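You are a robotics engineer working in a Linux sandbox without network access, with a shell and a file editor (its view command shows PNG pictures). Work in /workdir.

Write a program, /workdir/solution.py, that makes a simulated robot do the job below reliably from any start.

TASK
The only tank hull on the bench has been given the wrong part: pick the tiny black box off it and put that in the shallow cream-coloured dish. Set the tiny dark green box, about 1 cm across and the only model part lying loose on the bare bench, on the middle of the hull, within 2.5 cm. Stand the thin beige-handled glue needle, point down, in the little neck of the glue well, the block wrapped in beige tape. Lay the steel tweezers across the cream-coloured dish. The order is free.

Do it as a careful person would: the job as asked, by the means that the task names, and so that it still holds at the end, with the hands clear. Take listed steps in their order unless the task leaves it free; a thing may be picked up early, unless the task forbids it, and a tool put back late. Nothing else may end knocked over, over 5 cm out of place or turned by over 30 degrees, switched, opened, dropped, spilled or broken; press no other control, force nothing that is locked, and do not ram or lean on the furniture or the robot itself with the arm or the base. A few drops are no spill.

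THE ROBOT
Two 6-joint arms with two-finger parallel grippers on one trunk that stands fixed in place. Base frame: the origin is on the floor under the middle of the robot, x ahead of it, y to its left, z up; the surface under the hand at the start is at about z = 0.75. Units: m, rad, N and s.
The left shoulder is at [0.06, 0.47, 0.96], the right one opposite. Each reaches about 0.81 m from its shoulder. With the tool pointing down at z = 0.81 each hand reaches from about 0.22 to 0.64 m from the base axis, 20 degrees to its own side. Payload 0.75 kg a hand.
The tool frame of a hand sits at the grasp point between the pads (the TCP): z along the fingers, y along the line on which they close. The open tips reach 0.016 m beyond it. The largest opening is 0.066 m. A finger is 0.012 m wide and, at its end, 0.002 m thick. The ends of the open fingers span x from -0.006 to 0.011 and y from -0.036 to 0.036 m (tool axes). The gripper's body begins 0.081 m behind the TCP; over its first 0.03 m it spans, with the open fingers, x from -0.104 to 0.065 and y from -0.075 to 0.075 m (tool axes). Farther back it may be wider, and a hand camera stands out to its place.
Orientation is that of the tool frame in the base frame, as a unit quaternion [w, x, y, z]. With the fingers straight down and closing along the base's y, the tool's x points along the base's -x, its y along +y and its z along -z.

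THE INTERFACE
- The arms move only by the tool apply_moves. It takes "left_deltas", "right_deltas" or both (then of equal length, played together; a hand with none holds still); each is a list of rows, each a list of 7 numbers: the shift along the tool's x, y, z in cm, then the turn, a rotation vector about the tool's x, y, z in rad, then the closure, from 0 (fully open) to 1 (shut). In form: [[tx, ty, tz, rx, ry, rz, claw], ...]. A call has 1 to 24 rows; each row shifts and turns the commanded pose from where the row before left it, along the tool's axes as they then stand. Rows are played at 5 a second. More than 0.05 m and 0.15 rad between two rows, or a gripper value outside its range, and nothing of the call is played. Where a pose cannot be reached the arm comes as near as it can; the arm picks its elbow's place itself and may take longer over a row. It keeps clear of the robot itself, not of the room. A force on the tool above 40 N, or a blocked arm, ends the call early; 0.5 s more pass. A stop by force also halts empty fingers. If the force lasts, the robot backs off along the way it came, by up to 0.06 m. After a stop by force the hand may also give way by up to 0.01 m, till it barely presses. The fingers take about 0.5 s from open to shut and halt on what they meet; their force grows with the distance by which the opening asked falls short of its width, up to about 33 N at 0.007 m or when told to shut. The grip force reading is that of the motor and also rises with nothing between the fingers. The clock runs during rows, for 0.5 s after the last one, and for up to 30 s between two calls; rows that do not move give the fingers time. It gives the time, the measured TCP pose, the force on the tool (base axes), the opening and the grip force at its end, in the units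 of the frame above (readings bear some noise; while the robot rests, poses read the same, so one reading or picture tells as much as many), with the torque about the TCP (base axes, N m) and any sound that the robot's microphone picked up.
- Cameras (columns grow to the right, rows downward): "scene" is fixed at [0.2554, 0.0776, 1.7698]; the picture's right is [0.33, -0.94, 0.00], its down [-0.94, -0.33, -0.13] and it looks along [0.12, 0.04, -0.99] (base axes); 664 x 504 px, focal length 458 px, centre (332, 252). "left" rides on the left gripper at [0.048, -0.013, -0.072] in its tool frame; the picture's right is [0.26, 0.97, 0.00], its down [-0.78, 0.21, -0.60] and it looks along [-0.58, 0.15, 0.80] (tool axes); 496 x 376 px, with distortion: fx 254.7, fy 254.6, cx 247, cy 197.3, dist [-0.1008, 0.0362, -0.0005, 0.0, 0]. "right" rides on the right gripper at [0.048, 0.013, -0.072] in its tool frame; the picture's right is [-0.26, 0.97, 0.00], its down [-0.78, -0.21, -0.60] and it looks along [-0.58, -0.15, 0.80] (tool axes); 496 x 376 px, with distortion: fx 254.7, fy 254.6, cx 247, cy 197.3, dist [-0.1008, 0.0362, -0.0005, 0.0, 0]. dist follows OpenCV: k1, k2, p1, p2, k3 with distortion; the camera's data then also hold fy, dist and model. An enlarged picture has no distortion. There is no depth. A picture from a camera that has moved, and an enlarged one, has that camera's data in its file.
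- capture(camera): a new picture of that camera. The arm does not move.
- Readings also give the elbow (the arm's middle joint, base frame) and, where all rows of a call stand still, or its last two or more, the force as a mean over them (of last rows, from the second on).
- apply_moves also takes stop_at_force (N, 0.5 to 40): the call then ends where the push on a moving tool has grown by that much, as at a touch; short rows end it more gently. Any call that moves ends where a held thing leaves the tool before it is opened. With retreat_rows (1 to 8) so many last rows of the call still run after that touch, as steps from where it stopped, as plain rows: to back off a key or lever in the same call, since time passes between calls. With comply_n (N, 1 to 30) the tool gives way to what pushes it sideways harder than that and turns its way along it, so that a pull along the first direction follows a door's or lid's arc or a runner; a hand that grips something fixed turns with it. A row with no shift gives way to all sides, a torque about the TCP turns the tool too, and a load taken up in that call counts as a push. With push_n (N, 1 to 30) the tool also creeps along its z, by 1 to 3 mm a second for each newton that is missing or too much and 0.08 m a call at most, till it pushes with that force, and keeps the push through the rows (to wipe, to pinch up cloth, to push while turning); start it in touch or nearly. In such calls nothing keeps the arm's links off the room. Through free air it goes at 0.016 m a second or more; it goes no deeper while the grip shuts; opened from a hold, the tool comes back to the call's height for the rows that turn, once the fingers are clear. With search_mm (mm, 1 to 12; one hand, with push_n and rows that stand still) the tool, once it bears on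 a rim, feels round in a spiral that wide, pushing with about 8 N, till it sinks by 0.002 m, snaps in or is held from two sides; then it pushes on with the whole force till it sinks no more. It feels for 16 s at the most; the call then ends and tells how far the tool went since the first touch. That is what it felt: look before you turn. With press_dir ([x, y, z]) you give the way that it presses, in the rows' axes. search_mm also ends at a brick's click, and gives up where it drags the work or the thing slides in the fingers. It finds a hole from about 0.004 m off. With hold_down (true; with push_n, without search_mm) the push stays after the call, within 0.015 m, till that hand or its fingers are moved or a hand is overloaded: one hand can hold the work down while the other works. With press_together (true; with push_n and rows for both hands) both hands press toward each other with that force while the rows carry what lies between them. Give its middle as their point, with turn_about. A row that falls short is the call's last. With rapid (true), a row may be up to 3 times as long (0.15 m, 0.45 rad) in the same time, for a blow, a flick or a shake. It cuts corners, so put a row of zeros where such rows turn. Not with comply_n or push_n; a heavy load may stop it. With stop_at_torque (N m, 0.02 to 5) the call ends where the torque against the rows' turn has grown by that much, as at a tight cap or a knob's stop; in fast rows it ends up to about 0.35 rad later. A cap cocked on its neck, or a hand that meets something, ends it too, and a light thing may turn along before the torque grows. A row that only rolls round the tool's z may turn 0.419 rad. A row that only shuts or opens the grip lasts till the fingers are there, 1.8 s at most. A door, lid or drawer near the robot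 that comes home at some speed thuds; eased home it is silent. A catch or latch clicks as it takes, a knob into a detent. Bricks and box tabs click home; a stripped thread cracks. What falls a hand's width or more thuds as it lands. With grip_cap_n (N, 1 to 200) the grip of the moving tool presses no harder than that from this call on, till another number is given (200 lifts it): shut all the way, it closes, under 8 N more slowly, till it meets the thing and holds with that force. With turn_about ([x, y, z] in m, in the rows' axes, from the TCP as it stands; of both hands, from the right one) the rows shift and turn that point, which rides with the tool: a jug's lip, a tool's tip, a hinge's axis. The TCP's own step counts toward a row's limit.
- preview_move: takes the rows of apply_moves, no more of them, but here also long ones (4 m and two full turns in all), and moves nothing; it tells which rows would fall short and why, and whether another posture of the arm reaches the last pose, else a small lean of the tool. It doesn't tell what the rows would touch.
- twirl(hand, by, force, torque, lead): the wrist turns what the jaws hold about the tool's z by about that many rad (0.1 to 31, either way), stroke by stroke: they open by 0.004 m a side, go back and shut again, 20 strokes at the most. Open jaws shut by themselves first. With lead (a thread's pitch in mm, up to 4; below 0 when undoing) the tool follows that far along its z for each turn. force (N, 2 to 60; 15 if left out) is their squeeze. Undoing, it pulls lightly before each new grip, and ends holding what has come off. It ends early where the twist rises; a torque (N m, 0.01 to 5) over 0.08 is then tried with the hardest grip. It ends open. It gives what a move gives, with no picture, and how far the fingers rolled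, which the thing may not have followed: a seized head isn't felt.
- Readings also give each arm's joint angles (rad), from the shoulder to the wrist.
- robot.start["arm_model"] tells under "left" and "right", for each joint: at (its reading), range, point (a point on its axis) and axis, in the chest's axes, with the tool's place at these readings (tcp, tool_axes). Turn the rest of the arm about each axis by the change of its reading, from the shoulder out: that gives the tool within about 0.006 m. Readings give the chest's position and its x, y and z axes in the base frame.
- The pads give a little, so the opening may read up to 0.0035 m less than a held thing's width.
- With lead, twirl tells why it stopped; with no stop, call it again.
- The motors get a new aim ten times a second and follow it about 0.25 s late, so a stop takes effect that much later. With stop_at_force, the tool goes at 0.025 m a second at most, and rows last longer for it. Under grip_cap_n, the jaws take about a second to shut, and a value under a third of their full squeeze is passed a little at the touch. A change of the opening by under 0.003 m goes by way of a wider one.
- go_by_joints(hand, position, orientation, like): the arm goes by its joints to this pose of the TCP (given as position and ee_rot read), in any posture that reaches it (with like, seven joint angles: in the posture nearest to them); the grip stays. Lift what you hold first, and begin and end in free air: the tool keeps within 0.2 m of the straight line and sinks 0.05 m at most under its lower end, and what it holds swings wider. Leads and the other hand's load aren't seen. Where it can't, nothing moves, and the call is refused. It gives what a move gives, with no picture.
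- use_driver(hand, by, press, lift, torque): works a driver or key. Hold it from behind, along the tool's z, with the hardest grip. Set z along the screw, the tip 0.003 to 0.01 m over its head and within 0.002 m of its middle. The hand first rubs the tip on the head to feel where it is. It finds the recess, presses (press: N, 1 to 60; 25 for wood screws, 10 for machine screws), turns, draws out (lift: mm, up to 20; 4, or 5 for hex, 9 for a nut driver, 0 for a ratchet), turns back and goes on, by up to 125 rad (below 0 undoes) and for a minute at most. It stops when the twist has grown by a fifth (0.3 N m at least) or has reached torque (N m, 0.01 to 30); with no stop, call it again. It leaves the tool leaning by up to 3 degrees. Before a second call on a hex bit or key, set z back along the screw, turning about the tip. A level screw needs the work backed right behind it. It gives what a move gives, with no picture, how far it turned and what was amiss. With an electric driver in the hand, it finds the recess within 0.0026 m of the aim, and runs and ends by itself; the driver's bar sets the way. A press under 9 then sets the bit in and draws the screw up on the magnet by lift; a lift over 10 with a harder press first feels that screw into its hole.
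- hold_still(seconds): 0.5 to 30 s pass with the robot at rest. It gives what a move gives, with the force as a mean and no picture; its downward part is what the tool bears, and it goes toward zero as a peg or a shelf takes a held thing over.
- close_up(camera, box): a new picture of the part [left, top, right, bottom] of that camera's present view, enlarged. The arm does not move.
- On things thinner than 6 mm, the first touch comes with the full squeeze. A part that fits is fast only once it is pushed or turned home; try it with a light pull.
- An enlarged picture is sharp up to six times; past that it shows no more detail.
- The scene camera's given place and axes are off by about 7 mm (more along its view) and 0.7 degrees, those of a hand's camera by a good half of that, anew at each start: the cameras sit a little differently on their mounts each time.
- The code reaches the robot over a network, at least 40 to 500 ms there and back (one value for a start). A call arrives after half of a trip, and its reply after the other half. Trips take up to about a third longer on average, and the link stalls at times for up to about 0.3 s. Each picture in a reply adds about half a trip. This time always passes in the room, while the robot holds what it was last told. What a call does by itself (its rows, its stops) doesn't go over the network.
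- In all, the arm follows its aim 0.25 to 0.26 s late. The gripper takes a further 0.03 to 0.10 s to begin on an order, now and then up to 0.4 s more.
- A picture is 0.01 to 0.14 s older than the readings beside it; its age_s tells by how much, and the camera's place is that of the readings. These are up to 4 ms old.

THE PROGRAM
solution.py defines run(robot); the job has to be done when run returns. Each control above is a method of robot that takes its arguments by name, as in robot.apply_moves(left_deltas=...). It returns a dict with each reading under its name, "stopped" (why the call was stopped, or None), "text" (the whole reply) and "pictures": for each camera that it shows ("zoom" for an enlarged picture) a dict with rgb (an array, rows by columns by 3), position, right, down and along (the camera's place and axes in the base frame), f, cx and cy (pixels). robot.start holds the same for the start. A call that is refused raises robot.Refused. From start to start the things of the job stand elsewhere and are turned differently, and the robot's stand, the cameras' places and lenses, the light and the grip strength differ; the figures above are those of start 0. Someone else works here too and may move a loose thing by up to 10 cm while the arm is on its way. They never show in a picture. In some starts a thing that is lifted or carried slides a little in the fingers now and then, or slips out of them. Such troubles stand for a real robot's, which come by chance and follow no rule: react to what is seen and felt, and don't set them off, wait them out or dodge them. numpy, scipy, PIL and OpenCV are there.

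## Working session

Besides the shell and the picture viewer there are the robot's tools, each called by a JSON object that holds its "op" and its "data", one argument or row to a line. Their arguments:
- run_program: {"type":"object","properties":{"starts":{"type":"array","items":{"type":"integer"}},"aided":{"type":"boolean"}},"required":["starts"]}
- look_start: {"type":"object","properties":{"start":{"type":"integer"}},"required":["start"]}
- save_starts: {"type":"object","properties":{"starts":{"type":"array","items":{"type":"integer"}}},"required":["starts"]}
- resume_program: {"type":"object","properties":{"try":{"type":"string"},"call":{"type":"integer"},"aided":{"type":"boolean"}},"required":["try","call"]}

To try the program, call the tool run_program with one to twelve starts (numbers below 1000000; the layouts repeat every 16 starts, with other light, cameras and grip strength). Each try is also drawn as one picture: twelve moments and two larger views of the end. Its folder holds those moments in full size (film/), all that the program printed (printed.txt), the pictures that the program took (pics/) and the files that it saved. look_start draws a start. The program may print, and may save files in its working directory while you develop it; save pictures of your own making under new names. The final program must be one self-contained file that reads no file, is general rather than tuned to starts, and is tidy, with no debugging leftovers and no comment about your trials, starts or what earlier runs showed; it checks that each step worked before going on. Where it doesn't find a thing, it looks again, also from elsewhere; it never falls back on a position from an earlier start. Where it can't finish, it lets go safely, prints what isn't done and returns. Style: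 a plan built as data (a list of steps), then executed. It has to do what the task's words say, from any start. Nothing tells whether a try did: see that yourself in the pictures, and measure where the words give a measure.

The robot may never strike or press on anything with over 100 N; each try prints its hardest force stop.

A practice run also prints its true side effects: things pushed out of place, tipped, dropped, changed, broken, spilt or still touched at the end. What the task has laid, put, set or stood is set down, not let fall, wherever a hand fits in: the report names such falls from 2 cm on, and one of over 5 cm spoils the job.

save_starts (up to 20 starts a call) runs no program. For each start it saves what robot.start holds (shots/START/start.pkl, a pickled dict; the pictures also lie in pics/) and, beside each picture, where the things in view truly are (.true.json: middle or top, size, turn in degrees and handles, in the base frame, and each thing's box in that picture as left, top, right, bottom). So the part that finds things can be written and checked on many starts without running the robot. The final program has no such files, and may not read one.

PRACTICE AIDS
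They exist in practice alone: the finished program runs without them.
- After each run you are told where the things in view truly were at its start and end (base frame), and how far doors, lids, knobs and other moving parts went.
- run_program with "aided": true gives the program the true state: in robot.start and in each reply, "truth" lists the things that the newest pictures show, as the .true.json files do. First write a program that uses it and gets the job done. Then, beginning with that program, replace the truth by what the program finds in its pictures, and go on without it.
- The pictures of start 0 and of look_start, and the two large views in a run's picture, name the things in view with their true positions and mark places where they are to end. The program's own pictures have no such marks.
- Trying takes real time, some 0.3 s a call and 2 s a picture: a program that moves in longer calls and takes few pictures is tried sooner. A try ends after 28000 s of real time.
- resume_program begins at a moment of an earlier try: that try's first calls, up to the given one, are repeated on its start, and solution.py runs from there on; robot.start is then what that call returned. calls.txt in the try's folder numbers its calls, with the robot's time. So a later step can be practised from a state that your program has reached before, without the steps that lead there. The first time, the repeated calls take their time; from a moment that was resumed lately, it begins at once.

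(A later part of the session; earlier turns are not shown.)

View /workdir/v/u.png

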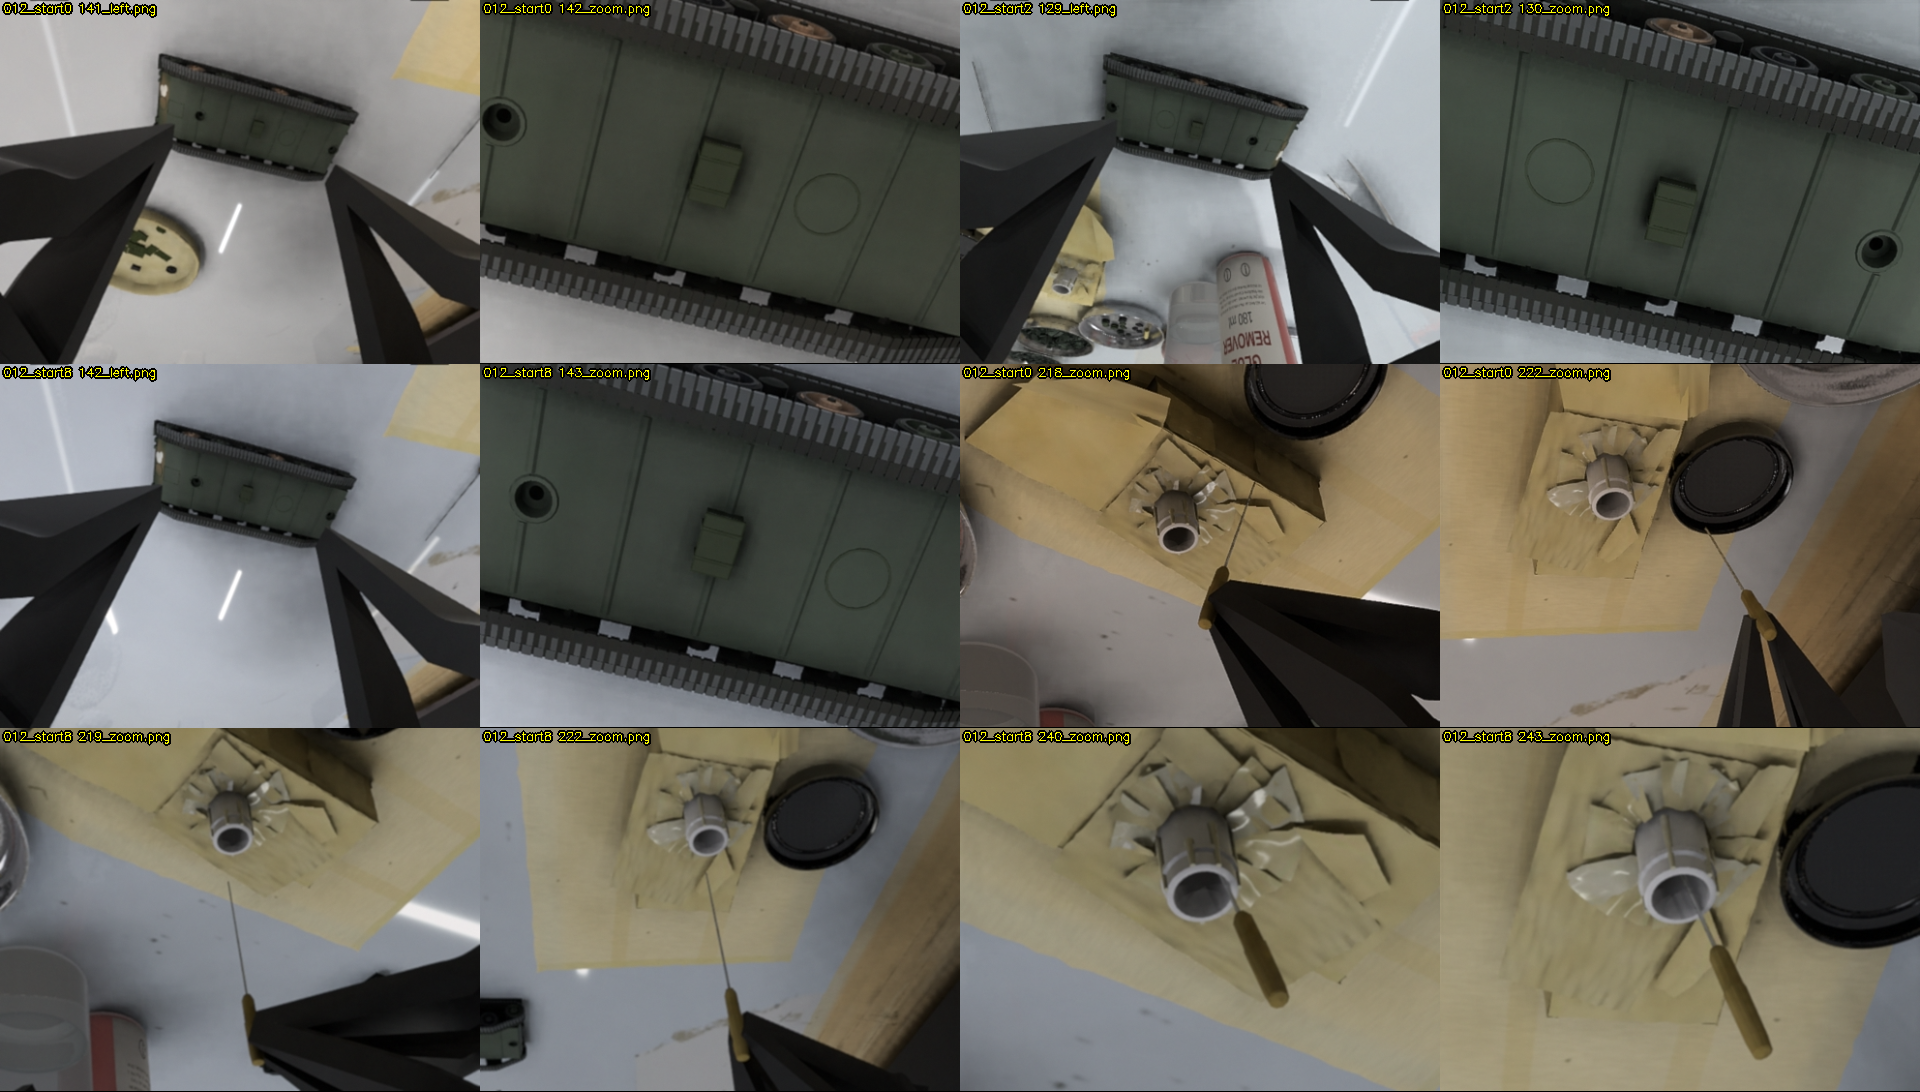

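```bash
cd /workdir; tail -22 runs/012_start0/calls.txt | tr '\n' ';'; cat > solution.py <<'E'
def run(robot):
    print(robot.start['text'][:900])
    r=robot.apply_moves(left_deltas=[[0]*6+[1]]*3);print(r['left_joint angles'],r['left_position'])
E
```

```text
180 331.8 s apply_moves;181 333.4 s apply_moves;182 335.1 s apply_moves;183 337.4 s apply_moves;184 339.4 s apply_moves;185 343.8 s apply_moves;186 344.9 s apply_moves;187 349.5 s apply_moves;188 349.6 s capture;189 349.8 s close_up;190 354.5 s apply_moves;191 354.6 s capture;192 354.7 s close_up;193 356.3 s apply_moves;194 361.3 s apply_moves;195 362.8 s apply_moves;196 364.3 s apply_moves;197 365.8 s apply_moves;198 367.6 s apply_moves;199 369.4 s apply_moves;200 371.1 s apply_moves;201 372.6 s apply_moves;
```

```bash
cd /workdir; ls; wc -l src/*.py; cat solution.py; cat src/00_head.py src/10_arm.py
```

```text
__pycache__
dev
pics
runs
shots
solution.py
src
start0
v
   63 src/00_head.py
  221 src/10_arm.py
   98 src/15_room.py
  105 src/20_camera.py
   73 src/30_sheet.py
   66 src/35_find.py
  178 src/36_things.py
  105 src/40_calib.py
  165 src/50_job.py
   84 src/55_locate.py
  291 src/60_steps.py
   61 src/70_run.py
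 1510 total
def run(robot):
    print(robot.start['text'][:900])
    r=robot.apply_moves(left_deltas=[[0]*6+[1]]*3);print(r['left_joint angles'],r['left_position'])
"""Model bench job: swap the box on the tank hull, stow the tweezers and the glue needle.

The scene camera maps the bench. The left hand's camera is registered against that map to find
how the arm's readings differ from its true pose. Each step of PLAN then looks, acts and checks.
Units are metres and radians, in the base frame.
"""
import collections
import contextlib
import copy
import itertools
from types import SimpleNamespace as Thing

import cv2
import numpy as np
from scipy.optimize import least_squares
from scipy.spatial.transform import Rotation

DEBUG = False
BENCH = 0.75
UP = np.array([0.0, 0.0, 1.0])


class Trouble(Exception):
    """A step did not go as planned and has to be looked at again."""


# ---------------------------------------------------------------- geometry

def turn(vector):
    return Rotation.from_rotvec(vector).as_matrix()


def turn_vector(matrix):
    return Rotation.from_matrix(matrix).as_rotvec()


def unit(v):
    v = np.asarray(v, float)
    return v / np.linalg.norm(v, axis=-1, keepdims=True)


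def heading(angle):
    return np.array([np.cos(angle), np.sin(angle), 0.0])


def bearing(v):
    return np.arctan2(v[1], v[0])


def at_height(point, z):
    return np.array([point[0], point[1], z])


def apart(a, b):
    """Distance of two points as seen from above."""
    return float(np.hypot(a[0] - b[0], a[1] - b[1]))


def tool_axes(facing, pitch=0.0, roll=0.0):
    """Fingers down, the camera looking toward `facing`; pitch swings the fingertips that way."""
    return turn(UP * facing) @ turn([0, -pitch, 0]) @ turn([roll, 0, 0]) @ np.diag([-1.0, 1.0, -1.0])


# ---------------------------------------------------------------- the arm

JOINTS = [0, 1, 3, 4, 5, 6]
TIP = np.array([0.004, 0.0, 0.016])
FULL_GAP = 0.066
NEGLIGIBLE = np.array([0.0008, 0.001, 0.001, 0.002, 0.002, 0.005])


class Chain:
    """Kinematics of one arm, as its motors read it."""

    def __init__(self, start, side):
        model, chest = start["arm_model"][side], np.array(start["chest position"])
        self.zero = np.array(model["at"])[JOINTS]
        self.limits = np.array(model["range"])[JOINTS]
        self.points = np.array(model["point"])[JOINTS] + chest
        self.axes = unit(np.array(model["axis"])[JOINTS])
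        self.cross = np.array([np.cross(np.eye(3), a) for a in self.axes])
        self.tcp = np.array(model["tcp"]) + chest
        self.tool = Rotation.from_matrix(np.array(model["tool_axes"]).T).as_matrix()

    def links(self, q):
        """TCP, tool axes, and a point and the direction of each joint's axis."""
        R, t, points, axes = np.eye(3), np.zeros(3), [], []
        for axis, K, point, angle in zip(self.axes, self.cross, self.points, q - self.zero):
            axes.append(R @ axis)
            points.append(R @ point + t)
            step = np.eye(3) + np.sin(angle) * K + (1 - np.cos(angle)) * K @ K
            t = t + R @ (point - step @ point)
            R = R @ step
        return R @ self.tcp + t, R @ self.tool, np.array(points), np.array(axes)

    def pose(self, q):
        return self.links(q)[:2]

    def solve(self, p, R, q, pose=None):
        """Joint angles near q that give this pose, or None."""
        q = np.array(q, float)
        for _ in range(40):
            here, axes_now, points, axes = self.links(q)
            if pose:
                here, axes_now = pose(q)
            miss = np.r_[p - here, turn_vector(R @ axes_now.T)]
            if abs(miss).max() < 2e-5:
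                return q
            J = np.vstack([np.cross(axes, here - points).T, axes.T])
            step = np.linalg.solve(J.T @ J + 1e-6 * np.eye(6), J.T @ miss)
            q += step * min(1.0, 0.4 / abs(step).max())
        return None


class Arm:
    """Moves the fingertips of one arm to true poses, in spite of joint friction and reading errors."""

    def __init__(self, robot, side):
        self.robot, self.side = robot, side
        self.chain = Chain(robot.start, side)
        self.errors = np.zeros(12)  # six joint offsets, then the shift and turn of the camera on its mount
        self.gap = FULL_GAP
        # A joint moves only when its command leads it by more than `slack` either side of `bias`.
        self.bias = np.array([0.0, -0.011, 0.006, 0.0, -0.005, 0.0])
        self.slack = np.array([0.003, 0.017, 0.007, 0.003, 0.004, 0.003])
        self.doubt = np.array([np.diag([0.01, 0.4 * slack]) ** 2 for slack in self.slack])
        self.read(robot.start)
        self.command = self.q.copy()
        camera, (p, R) = Camera(robot.start["pictures"][side]), self.read_pose
        self.mount = R.T @ (camera.p - p), R.T @ camera.R

    def read(self, reply):
        self.reply = reply
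        w, x, y, z = reply[self.side + "_ee_rot"]
        self.read_pose = np.array(reply[self.side + "_position"]), Rotation.from_quat([x, y, z, w]).as_matrix()
        coarse = np.array(reply[self.side + "_joint angles"])[JOINTS]
        fine = self.chain.solve(*self.read_pose, coarse)
        self.q = coarse if fine is None or abs(fine - coarse).max() > 0.02 else fine
        self.opening = reply[self.side + "_finger_gap"]

    def true_pose(self, q=None):
        """Where the middle of the fingertips truly is, and the tool's axes."""
        p, R = self.chain.pose((self.q if q is None else q) + self.errors[:6])
        return p + R @ TIP, R

    def true_camera(self, camera, errors=None):
        errors = self.errors if errors is None else errors
        p, R = self.chain.pose(camera.q + errors[:6])
        return camera.placed(p + R @ (self.mount[0] + errors[6:9]), R @ turn(errors[9:]) @ self.mount[1])

    def look(self, box=None):
        """A picture by the hand's camera, or a close-up of a part, with the fingers masked out."""
        if box is None:
            camera = Camera(self.robot.capture(camera=self.side)["pictures"][self.side])
        else:
            camera = Camera(self.robot.close_up(camera=self.side, box=box)["pictures"]["zoom"])
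        R = camera.R @ self.mount[1].T
        q = self.chain.solve(camera.p - R @ self.mount[0], R, self.q)
        if box is None and q is not None and abs(q - self.q).max() < 0.02:
            self.q = q
        camera.q = self.q
        camera = self.true_camera(camera)
        p, R = self.true_pose()
        hidden = np.zeros(camera.rgb.shape[:2], np.uint8)
        for finger in finger_corners(self.opening, spare=0.001):
            outline = camera.project(p + between(finger[:-4]) @ R.T)
            cv2.fillConvexPoly(hidden, cv2.convexHull(np.clip(outline, -3000, 3000).astype(np.int32)), 1)
        camera.usable = ~grow(hidden, 2)
        return camera

    def examine(self, point, radius):
        """A picture, and a close-up of what lies within that radius of a point."""
        whole = self.look()
        frame = np.array(whole.rgb.shape[1::-1])
        reach = 1.15 * radius * whole.focal[0] / ((point - whole.p) @ whole.R[:, 2])
        half = frame / 2 * np.clip(2 * reach / frame[1], 1 / 6, 0.7)
        middle = np.clip(whole.project(point), half, frame - half)
        return [whole, expose_like(self.look([int(v) for v in (*(middle - half), *(middle + half))]), whole)]

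    def joints_for(self, p, R, near=None, margin=0.05):
        q = self.chain.solve(p, R, self.q if near is None else near, self.true_pose)
        if q is None or (q < self.chain.limits[:, 0] + margin).any() or (q > self.chain.limits[:, 1] - margin).any():
            return None
        return q

    def play(self, commands, **options):
        """Send joint commands as rows of tool shifts."""
        claw = float(np.clip(1 - self.gap / FULL_GAP, 0, 1))
        for first in range(0, len(commands), 24):
            rows = []
            for command in commands[first:first + 24]:
                (p0, R0), (p1, R1) = self.chain.pose(self.command), self.chain.pose(command)
                rows.append([*map(float, R0.T @ (p1 - p0) * 100), *map(float, turn_vector(R0.T @ R1)), claw])
                self.command = command
            self.read(self.robot.apply_moves(**{self.side + "_deltas": rows}, **options))
            if self.reply["stopped"]:
                DEBUG and print('  STOP', first, len(rows), self.reply['text'][:400])
                self.command = self.q + self.bias
                self.doubt[:, 0, 0] += 0.02 ** 2
                raise Trouble(f"the {self.side} arm was stopped: {self.reply['stopped']}")

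    def follow(self, path, **options):
        """Take the joints through these angles, leading each by its friction."""
        start, commands = self.q, []
        last, lead, sense = start, self.command - start, np.zeros(6)
        for q in path:
            moving = abs(q - last) > NEGLIGIBLE
            sense = np.where(moving, np.sign(q - last), sense)
            new_lead = np.where(moving, self.bias + sense * self.slack, lead)
            if not commands and abs(new_lead - lead).max() > 0.006:
                commands.append(start + lead + 0.85 * (new_lead - lead))
            last, lead = np.where(moving, q, last), new_lead
            commands.append(last + lead)
        self.play(commands, **options)
        return start, last, sense

    def learn(self, start, aim, sense):
        """One Kalman step for each joint's bias and slack, from how far it stopped short."""
        self.doubt[:, 0, 0] += (0.03 * min(abs(aim - start).max(), 0.6)) ** 2 + 0.001 ** 2
        effect = np.c_[abs(sense), sense]
        spread = np.einsum("jab,jb->ja", self.doubt, effect)
        gain = spread / ((spread * effect).sum(1, keepdims=True) + 0.002 ** 2)
        stuck = abs(self.q - start) < 0.0005
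        short = np.clip(aim - self.q + 0.002 * sense * stuck, -0.03, 0.03)
        self.bias += gain[:, 0] * short
        self.slack = np.clip(self.slack + gain[:, 1] * short, 0.001, 0.035)
        self.doubt -= gain[:, :, None] * spread[:, None, :]

    def line(self, p, R, stride, near=None, partly=False):
        """Joint angles along the straight line to this pose; None, or the first part, if that fails."""
        q = self.q if near is None else near
        p0, R0 = self.true_pose(q)
        swing = turn_vector(R @ R0.T)
        count = int(max(1, np.ceil(np.linalg.norm(p - p0) / stride), np.ceil(np.linalg.norm(swing) / 0.1)))
        path = []
        for share in np.arange(1, count + 1) / count:
            following = self.joints_for(p0 + share * (p - p0), turn(share * swing) @ R0, q, margin=0.02)
            if following is None or abs(following - q).max() > 0.6:
                return path if partly else None
            path.append(following)
            q = following
        return path

    def move(self, p, R, within=None, stride=0.02, touching=False):
        """Go straight to a true pose; with `within`, correct until that near. Returns what is left to go."""
        for _ in range(6):
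            path = self.line(p, R, stride)
            if path is None:
                raise Trouble(f"the {self.side} arm cannot reach {np.round(p, 3)}")
            outcome = self.follow(path + path[-1:] * 2)
            if not touching:
                self.learn(*outcome)
            left = p - self.true_pose()[0]
            DEBUG > 1 and print('   move', np.round(p, 4), np.round(left * 1e3, 1), 'touch' * touching)
            if within is None or np.linalg.norm(left * (1, 1, 0.5)) < within:
                break
        return left

    def posture(self, p, R, margin=0.08):
        """Joint angles for a true pose, with the elbow up and the wrist not flipped, or None."""
        chain = self.chain
        wrist = p - 0.21 * R[:, 2] - chain.points[0]
        seed = np.array([bearing(wrist) * chain.axes[0, 2], 0.3, 1.8, 0.0, 1.0, 0.0])
        axes = chain.links(seed)[3]
        forearm = unit(np.cross(axes[2], axes[3]))
        seed[4] = np.copysign(1.0, forearm @ R[:, 2] * (forearm @ chain.pose(seed)[1][:, 2]))
        now = chain.pose(seed)[1]
        seed[5] = bearing(now.T @ R[:, 0]) * np.sign(chain.links(seed)[3][5] @ now[:, 2])
        return self.joints_for(p, R, seed, margin)

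    def sweep(self, goal, start=None):
        """Joint angles evenly from here to the goal, in strides that fit a row."""
        start = self.q if start is None else start
        poses = [self.chain.pose(q) for q in np.linspace(start, goal, 7)]
        pace = max(max(np.linalg.norm(b[0] - a[0]) / 0.035, np.linalg.norm(turn_vector(b[1] @ a[1].T)) / 0.11)
                   for a, b in zip(poses, poses[1:]))
        count = int(np.ceil(max(6 * pace, abs(goal - start).max() / 0.15, 1)))
        return list(np.linspace(start, goal, count + 1)[1:])

    def grip(self, gap, **options):
        self.gap = gap
        self.play([self.command] * 3, **options)
```

```bash
cd /workdir; cat src/15_room.py src/20_camera.py src/30_sheet.py
```

```text
# ---------------------------------------------------------------- the hand's shape, and room to move it

# Cross-sections of a finger in tool axes: z, thickness, and the span in x of its inner and its outer face.
FINGER = [(0.016, 0.002, (-0.001, 0.009), (-0.001, 0.009)), (0.006, 0.006, (-0.005, 0.011), (-0.003, 0.009)),
          (-0.035, 0.022, (-0.020, 0.020), (-0.012, 0.014)), (-0.055, 0.032, (-0.028, 0.025), (-0.016, 0.018)),
          (-0.078, 0.040, (-0.029, 0.031), (-0.029, 0.031))]
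# Opposite corners of the rail, camera, motor, bracket and wrist, in tool axes.
BODY = [((-0.022, -0.078, -0.108), (0.033, 0.078, -0.078)), ((0.030, -0.036, -0.105), (0.066, 0.012, -0.068)),
        ((-0.045, -0.035, -0.140), (0.030, 0.035, -0.088)), ((-0.115, -0.028, -0.150), (-0.045, 0.028, -0.098)),
        ((-0.040, -0.040, -0.250), (0.040, 0.040, -0.140))]


def finger_corners(gap, spare=0.0):
    """The corners of each finger's cross-sections, measured from the middle of the fingertips."""
    return [np.array([(x + grown, side * (gap / 2 + y), z + spare) for z, thickness, inner, outer in FINGER
                      for y, span in ((-spare, inner), (thickness + spare, outer))
                      for x, grown in zip(span, (-spare, spare))]) - TIP for side in (-1, 1)]


def between(corners):
    """Points along the edges that join successive cross-sections."""
    return np.linspace(corners[:-4], corners[4:], 5).reshape(-1, 3)


def finger_points(gap):
    corners = [between(finger).reshape(-1, 4, 3) for finger in finger_corners(gap)]
    return np.concatenate([np.linspace(c[:, :2], c[:, 2:], 4).reshape(-1, 3) for c in corners])


def box_points(low, high):
    steps = [np.linspace(a, b, int((b - a) / 0.02) + 2) for a, b in zip(low, high)]
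    points = np.array(list(itertools.product(*steps)))
    return points[(np.isclose(points, low) | np.isclose(points, high)).any(1)] - TIP


BODY_POINTS = np.concatenate([box_points(*box) for box in BODY])


def block(centre, radius, top, along=np.zeros(3)):
    """An upright obstacle: all within `radius` of the line centre +- along, up to the height `top`."""
    return Thing(centre=np.array(centre[:2]), along=np.array(along[:2]), radius=radius, top=top)


def clearances(points, blocks):
    """The least distance from these points to each block; below zero inside it."""
    distances = []
    for b in blocks:
        offset = points[:, :2] - b.centre
        share = np.clip(offset @ b.along / (b.along @ b.along + 1e-12), -1, 1)
        side, over = np.linalg.norm(offset - share[:, None] * b.along, axis=1) - b.radius, points[:, 2] - b.top
        distances.append(np.where((side > 0) & (over > 0), np.hypot(side, over), np.maximum(side, over)).min())
    return np.array(distances)


def clearance(points, blocks):
    return clearances(points, blocks).min(initial=1.0)


LOW_THINGS, TALL_THINGS = block((0, 0), 9.0, BENCH + 0.018), block((0, 0), 9.0, BENCH + 0.14)
NO_LOAD = np.zeros((0, 3))


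def outline(arm, load):
    """Points all over the hand and its load, measured from the middle of the fingertips."""
    return np.concatenate([BODY_POINTS, finger_points(max(arm.gap, arm.opening)), load])


def travel(arm, p, R, blocks, load=NO_LOAD, margin=0.015):
    """Take the hand and its load to a pose by the lowest of a few routes that is clear."""
    shape = outline(arm, load)

    def room(q):
        here, axes = arm.true_pose(q)
        return clearances(here + shape @ axes.T, blocks + [LOW_THINGS])

    goal = arm.posture(p, R)
    if goal is None:
        raise Trouble(f"the {arm.side} arm cannot reach {np.round(p, 3)}")
    at_ends = np.minimum(room(arm.q), room(goal))
    wanted = np.minimum(margin, at_ends - 0.2 * abs(at_ends) - 0.001)
    ends = [(arm.true_pose(), arm.q), ((p, R), goal)]
    best, most = None, -1.0
    for level in [0.0, 0.785, 0.80, 0.82, 0.84, 0.86, 0.88, 0.90, 0.93, 0.96, 1.0, 1.05]:
        ramps = [[q] + (arm.line(at_height(at, level), axes, 0.02, q, partly=True) if level > at[2] else [])
                 for (at, axes), q in ends]
        across = arm.sweep(ramps[1][-1], ramps[0][-1])
        path = ramps[0][1:] + across + ramps[1][-2::-1]
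        spare = min((room(q) - wanted).min() for q in path)
        if spare > most:
            best, most = path, spare
        if spare >= 0:
            break
    if most < -0.6 * margin:
        raise Trouble(f"there is no clear way to {np.round(p, 3)}")
    DEBUG > 1 and print('   travel', level, round(most, 4), len(best))
    arm.learn(*arm.follow(best + [goal]))


# ---------------------------------------------------------------- pictures

class Camera:
    """One picture and the place it was taken from."""

    def __init__(self, picture):
        self.rgb = np.asarray(picture["rgb"], np.uint8)
        self.p = np.array(picture["position"], float)
        self.R = Rotation.from_matrix(np.array([picture[k] for k in ("right", "down", "along")]).T).as_matrix()
        self.focal = np.array([picture["f"], picture.get("fy", picture["f"])], float)
        self.centre = np.array([picture["cx"], picture["cy"]], float) - 0.5
        self.lens = np.array(picture.get("dist", np.zeros(5)), float)
        self.usable = np.ones(self.rgb.shape[:2], bool)

    def placed(self, p, R):
        other = copy.copy(self)
        other.p, other.R = p, R
        return other

    def shifted(self, error):
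        return self.placed(self.p + error[:3], turn(error[3:]) @ self.R)

    def project(self, points):
        local = (np.asarray(points, float) - self.p) @ self.R
        depth = np.maximum(local[..., 2], 1e-4)
        x, y = local[..., 0] / depth, local[..., 1] / depth
        if self.lens.any():
            k1, k2, p1, p2, k3 = self.lens
            r = np.minimum(x * x + y * y, 4.0)
            gain = 1 + r * (k1 + r * (k2 + r * k3))
            x, y = x * gain + 2 * p1 * x * y + p2 * (r + 2 * x * x), y * gain + p1 * (r + 2 * y * y) + 2 * p2 * x * y
        return np.stack([x, y], -1) * self.focal + self.centre

    def ray(self, pixels):
        flat = (np.asarray(pixels, float) - self.centre) / self.focal
        if self.lens.any():
            flat = cv2.undistortPoints(flat.reshape(-1, 1, 2), np.eye(3), self.lens).reshape(flat.shape)
        return unit(np.concatenate([flat, np.ones(flat.shape[:-1] + (1,))], -1) @ self.R.T)

    def on_level(self, pixels, z):
        ray = self.ray(pixels)
        return self.p + ray * ((z - self.p[2]) / ray[..., 2])[..., None]


class Grid:
    """A flat rectangle of the room as an image: its x is up, its y is left. It lies level unless given other axes."""

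    def __init__(self, low, high, step, axes=np.eye(3)):
        self.corner, self.step, self.axes = np.array(high[:2], float), step, axes
        self.shape = tuple(np.round((self.corner - low[:2]) / step).astype(int))

    @classmethod
    def around(cls, point, radius, step, axes=np.eye(3)):
        return cls(point[:2] - radius, point[:2] + radius, step, axes)

    def world(self, pixels, z=BENCH):
        flat = self.corner - np.asarray(pixels, float)[..., ::-1] * self.step
        return np.concatenate([flat, np.zeros(flat.shape[:-1] + (1,)) + z], -1)

    def pixel(self, points):
        return ((self.corner - np.asarray(points)[..., :2]) / self.step)[..., ::-1]

    def points(self, z=BENCH):
        return self.world(np.dstack(np.mgrid[:self.shape[0], :self.shape[1]][::-1]), z)

    def draw(self, camera, image, z):
        """The camera's image laid onto the level z, and which part of that it shows."""
        where = camera.project(self.points(z) @ self.axes).astype(np.float32)
        return (cv2.remap(image, where, None, cv2.INTER_LINEAR, borderMode=cv2.BORDER_REPLICATE),
                cv2.remap(camera.usable.astype(np.uint8), where, None, cv2.INTER_NEAREST) > 0)


WORK_LOW, WORK_HIGH = np.array([0.17, -0.16]), np.array([0.80, 0.53])


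def expose_like(tile, whole):
    """Undo the exposure that a close-up chose for itself."""
    pixels = np.dstack(np.mgrid[4:tile.rgb.shape[0]:8, 4:tile.rgb.shape[1]:8][::-1])
    there = whole.project(tile.p + tile.ray(pixels)).astype(np.float32)
    ratio = (cv2.remap(whole.rgb, there, None, cv2.INTER_LINEAR) + 1.0) / (tile.rgb[4::8, 4::8] + 1.0)
    tile.rgb = tile.rgb * np.median(ratio, axis=(0, 1)).astype(np.float32)
    return tile


def scene_tiles(robot, whole, low, high, detail=0.0006):
    """Close-ups by the scene camera that together cover this part of the bench."""
    rows, columns = whole.rgb.shape[:2]
    wanted = whole.project(Grid(low, high, 0.01).points().reshape(-1, 3))
    wanted = wanted[(wanted >= 0).all(1) & (wanted < (columns, rows)).all(1)]
    if not len(wanted):
        return []
    share = float(np.clip(detail * whole.focal[0] / (whole.p[2] - BENCH), 1 / 6, 1))
    size = np.array([columns, rows]) * share
    first, last = wanted.min(0) - 2, wanted.max(0) + 2
    counts = np.ceil((last - first) / (size - 4)).astype(int)
    corners = [np.linspace(a, b - s, n) if n > 1 else [(a + b - s) / 2] for a, b, s, n in zip(first, last, size, counts)]
    tiles = []
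    for corner in itertools.product(*corners):
        corner = np.clip(corner, 0, (columns, rows) - size)
        if ((wanted >= corner) & (wanted <= corner + size)).all(1).any():
            box = [int(v) for v in (*corner, *(corner + size))]
            tiles.append(expose_like(Camera(robot.close_up(camera="scene", box=box)["pictures"]["zoom"]), whole))
    return tiles


def blur(image, sigma):
    return cv2.GaussianBlur(image, (0, 0), sigma)


def disc(radius):
    return cv2.getStructuringElement(cv2.MORPH_ELLIPSE, (2 * int(round(radius)) + 1,) * 2)


def square(width):
    return np.ones((2 * int(width / 2) + 1,) * 2, np.uint8)


def grow(mask, radius):
    return cv2.dilate(mask.astype(np.uint8), disc(radius)) > 0


def shrink(mask, radius):
    return cv2.erode(mask.astype(np.uint8), disc(radius)) > 0


def tones(rgb):
    """Lightness, yellowness and redness, as logarithms so that exposure and cast only shift them."""
    r, g, b = np.moveaxis(np.log(rgb.astype(np.float32) + 4), -1, 0)
    return np.dstack([(r + g + b) / 3, (r + g) / 2 - b, r - g])


def bench_tone(camera):
    """The tone of the bare bench: the bulk of the light pixels that are least yellow."""
    image, seen = Grid(WORK_LOW, WORK_HIGH, 0.004).draw(camera, camera.rgb, BENCH)
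    pixels = tones(image if seen.sum() > 300 else camera.rgb)[seen if seen.sum() > 300 else camera.usable]
    pixels = pixels[pixels[:, 0] > np.percentile(pixels[:, 0], 85) - 0.45]
    return np.median(pixels[pixels[:, 1] < np.percentile(pixels[:, 1], 15) + 0.06], axis=0)


class Sheet:
    """A picture and its close-ups, laid onto one level and seen from above; the bare bench has tone zero."""

    def __init__(self, grid, z, cameras):
        self.grid, self.z, self.eye = grid, z, cameras[0].p
        self.tone = np.zeros(grid.shape + (3,), np.float32)
        self.seen = np.zeros(grid.shape, bool)
        bare = bench_tone(cameras[0])
        middle = grid.world(np.array(grid.shape[::-1]) / 2, z) @ grid.axes
        for camera in cameras:
            image = tones(camera.rgb) - bare
            fineness = grid.step * camera.focal[0] / np.linalg.norm(camera.p - middle)
            if fineness > 1.3:
                image = blur(image, 0.45 * fineness)
            drawn, seen = grid.draw(camera, image, z)
            self.tone[seen] = drawn[seen]
            self.seen |= seen
        self.light, self.yellow, self.red = (np.ascontiguousarray(self.tone[..., k]) for k in range(3))

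    def px(self, length):
        return length / self.grid.step

    def smooth(self, image, length):
        return blur(image, max(0.5, self.px(length)))

    def darker(self, width):
        """How much darker than their surroundings the things under this width are."""
        return cv2.morphologyEx(self.light, cv2.MORPH_BLACKHAT, square(self.px(width)))

    def near(self, point, radius):
        return np.linalg.norm(self.grid.points()[..., :2] - point[:2], axis=-1) < radius

    def sample(self, image, points):
        """The image at these rows of points; not a number where the sheet shows nothing."""
        where = self.grid.pixel(points).astype(np.float32)
        return cv2.remap(np.where(self.seen, image, np.nan).astype(np.float32), where, None, cv2.INTER_LINEAR,
                         borderMode=cv2.BORDER_CONSTANT, borderValue=np.nan)
```

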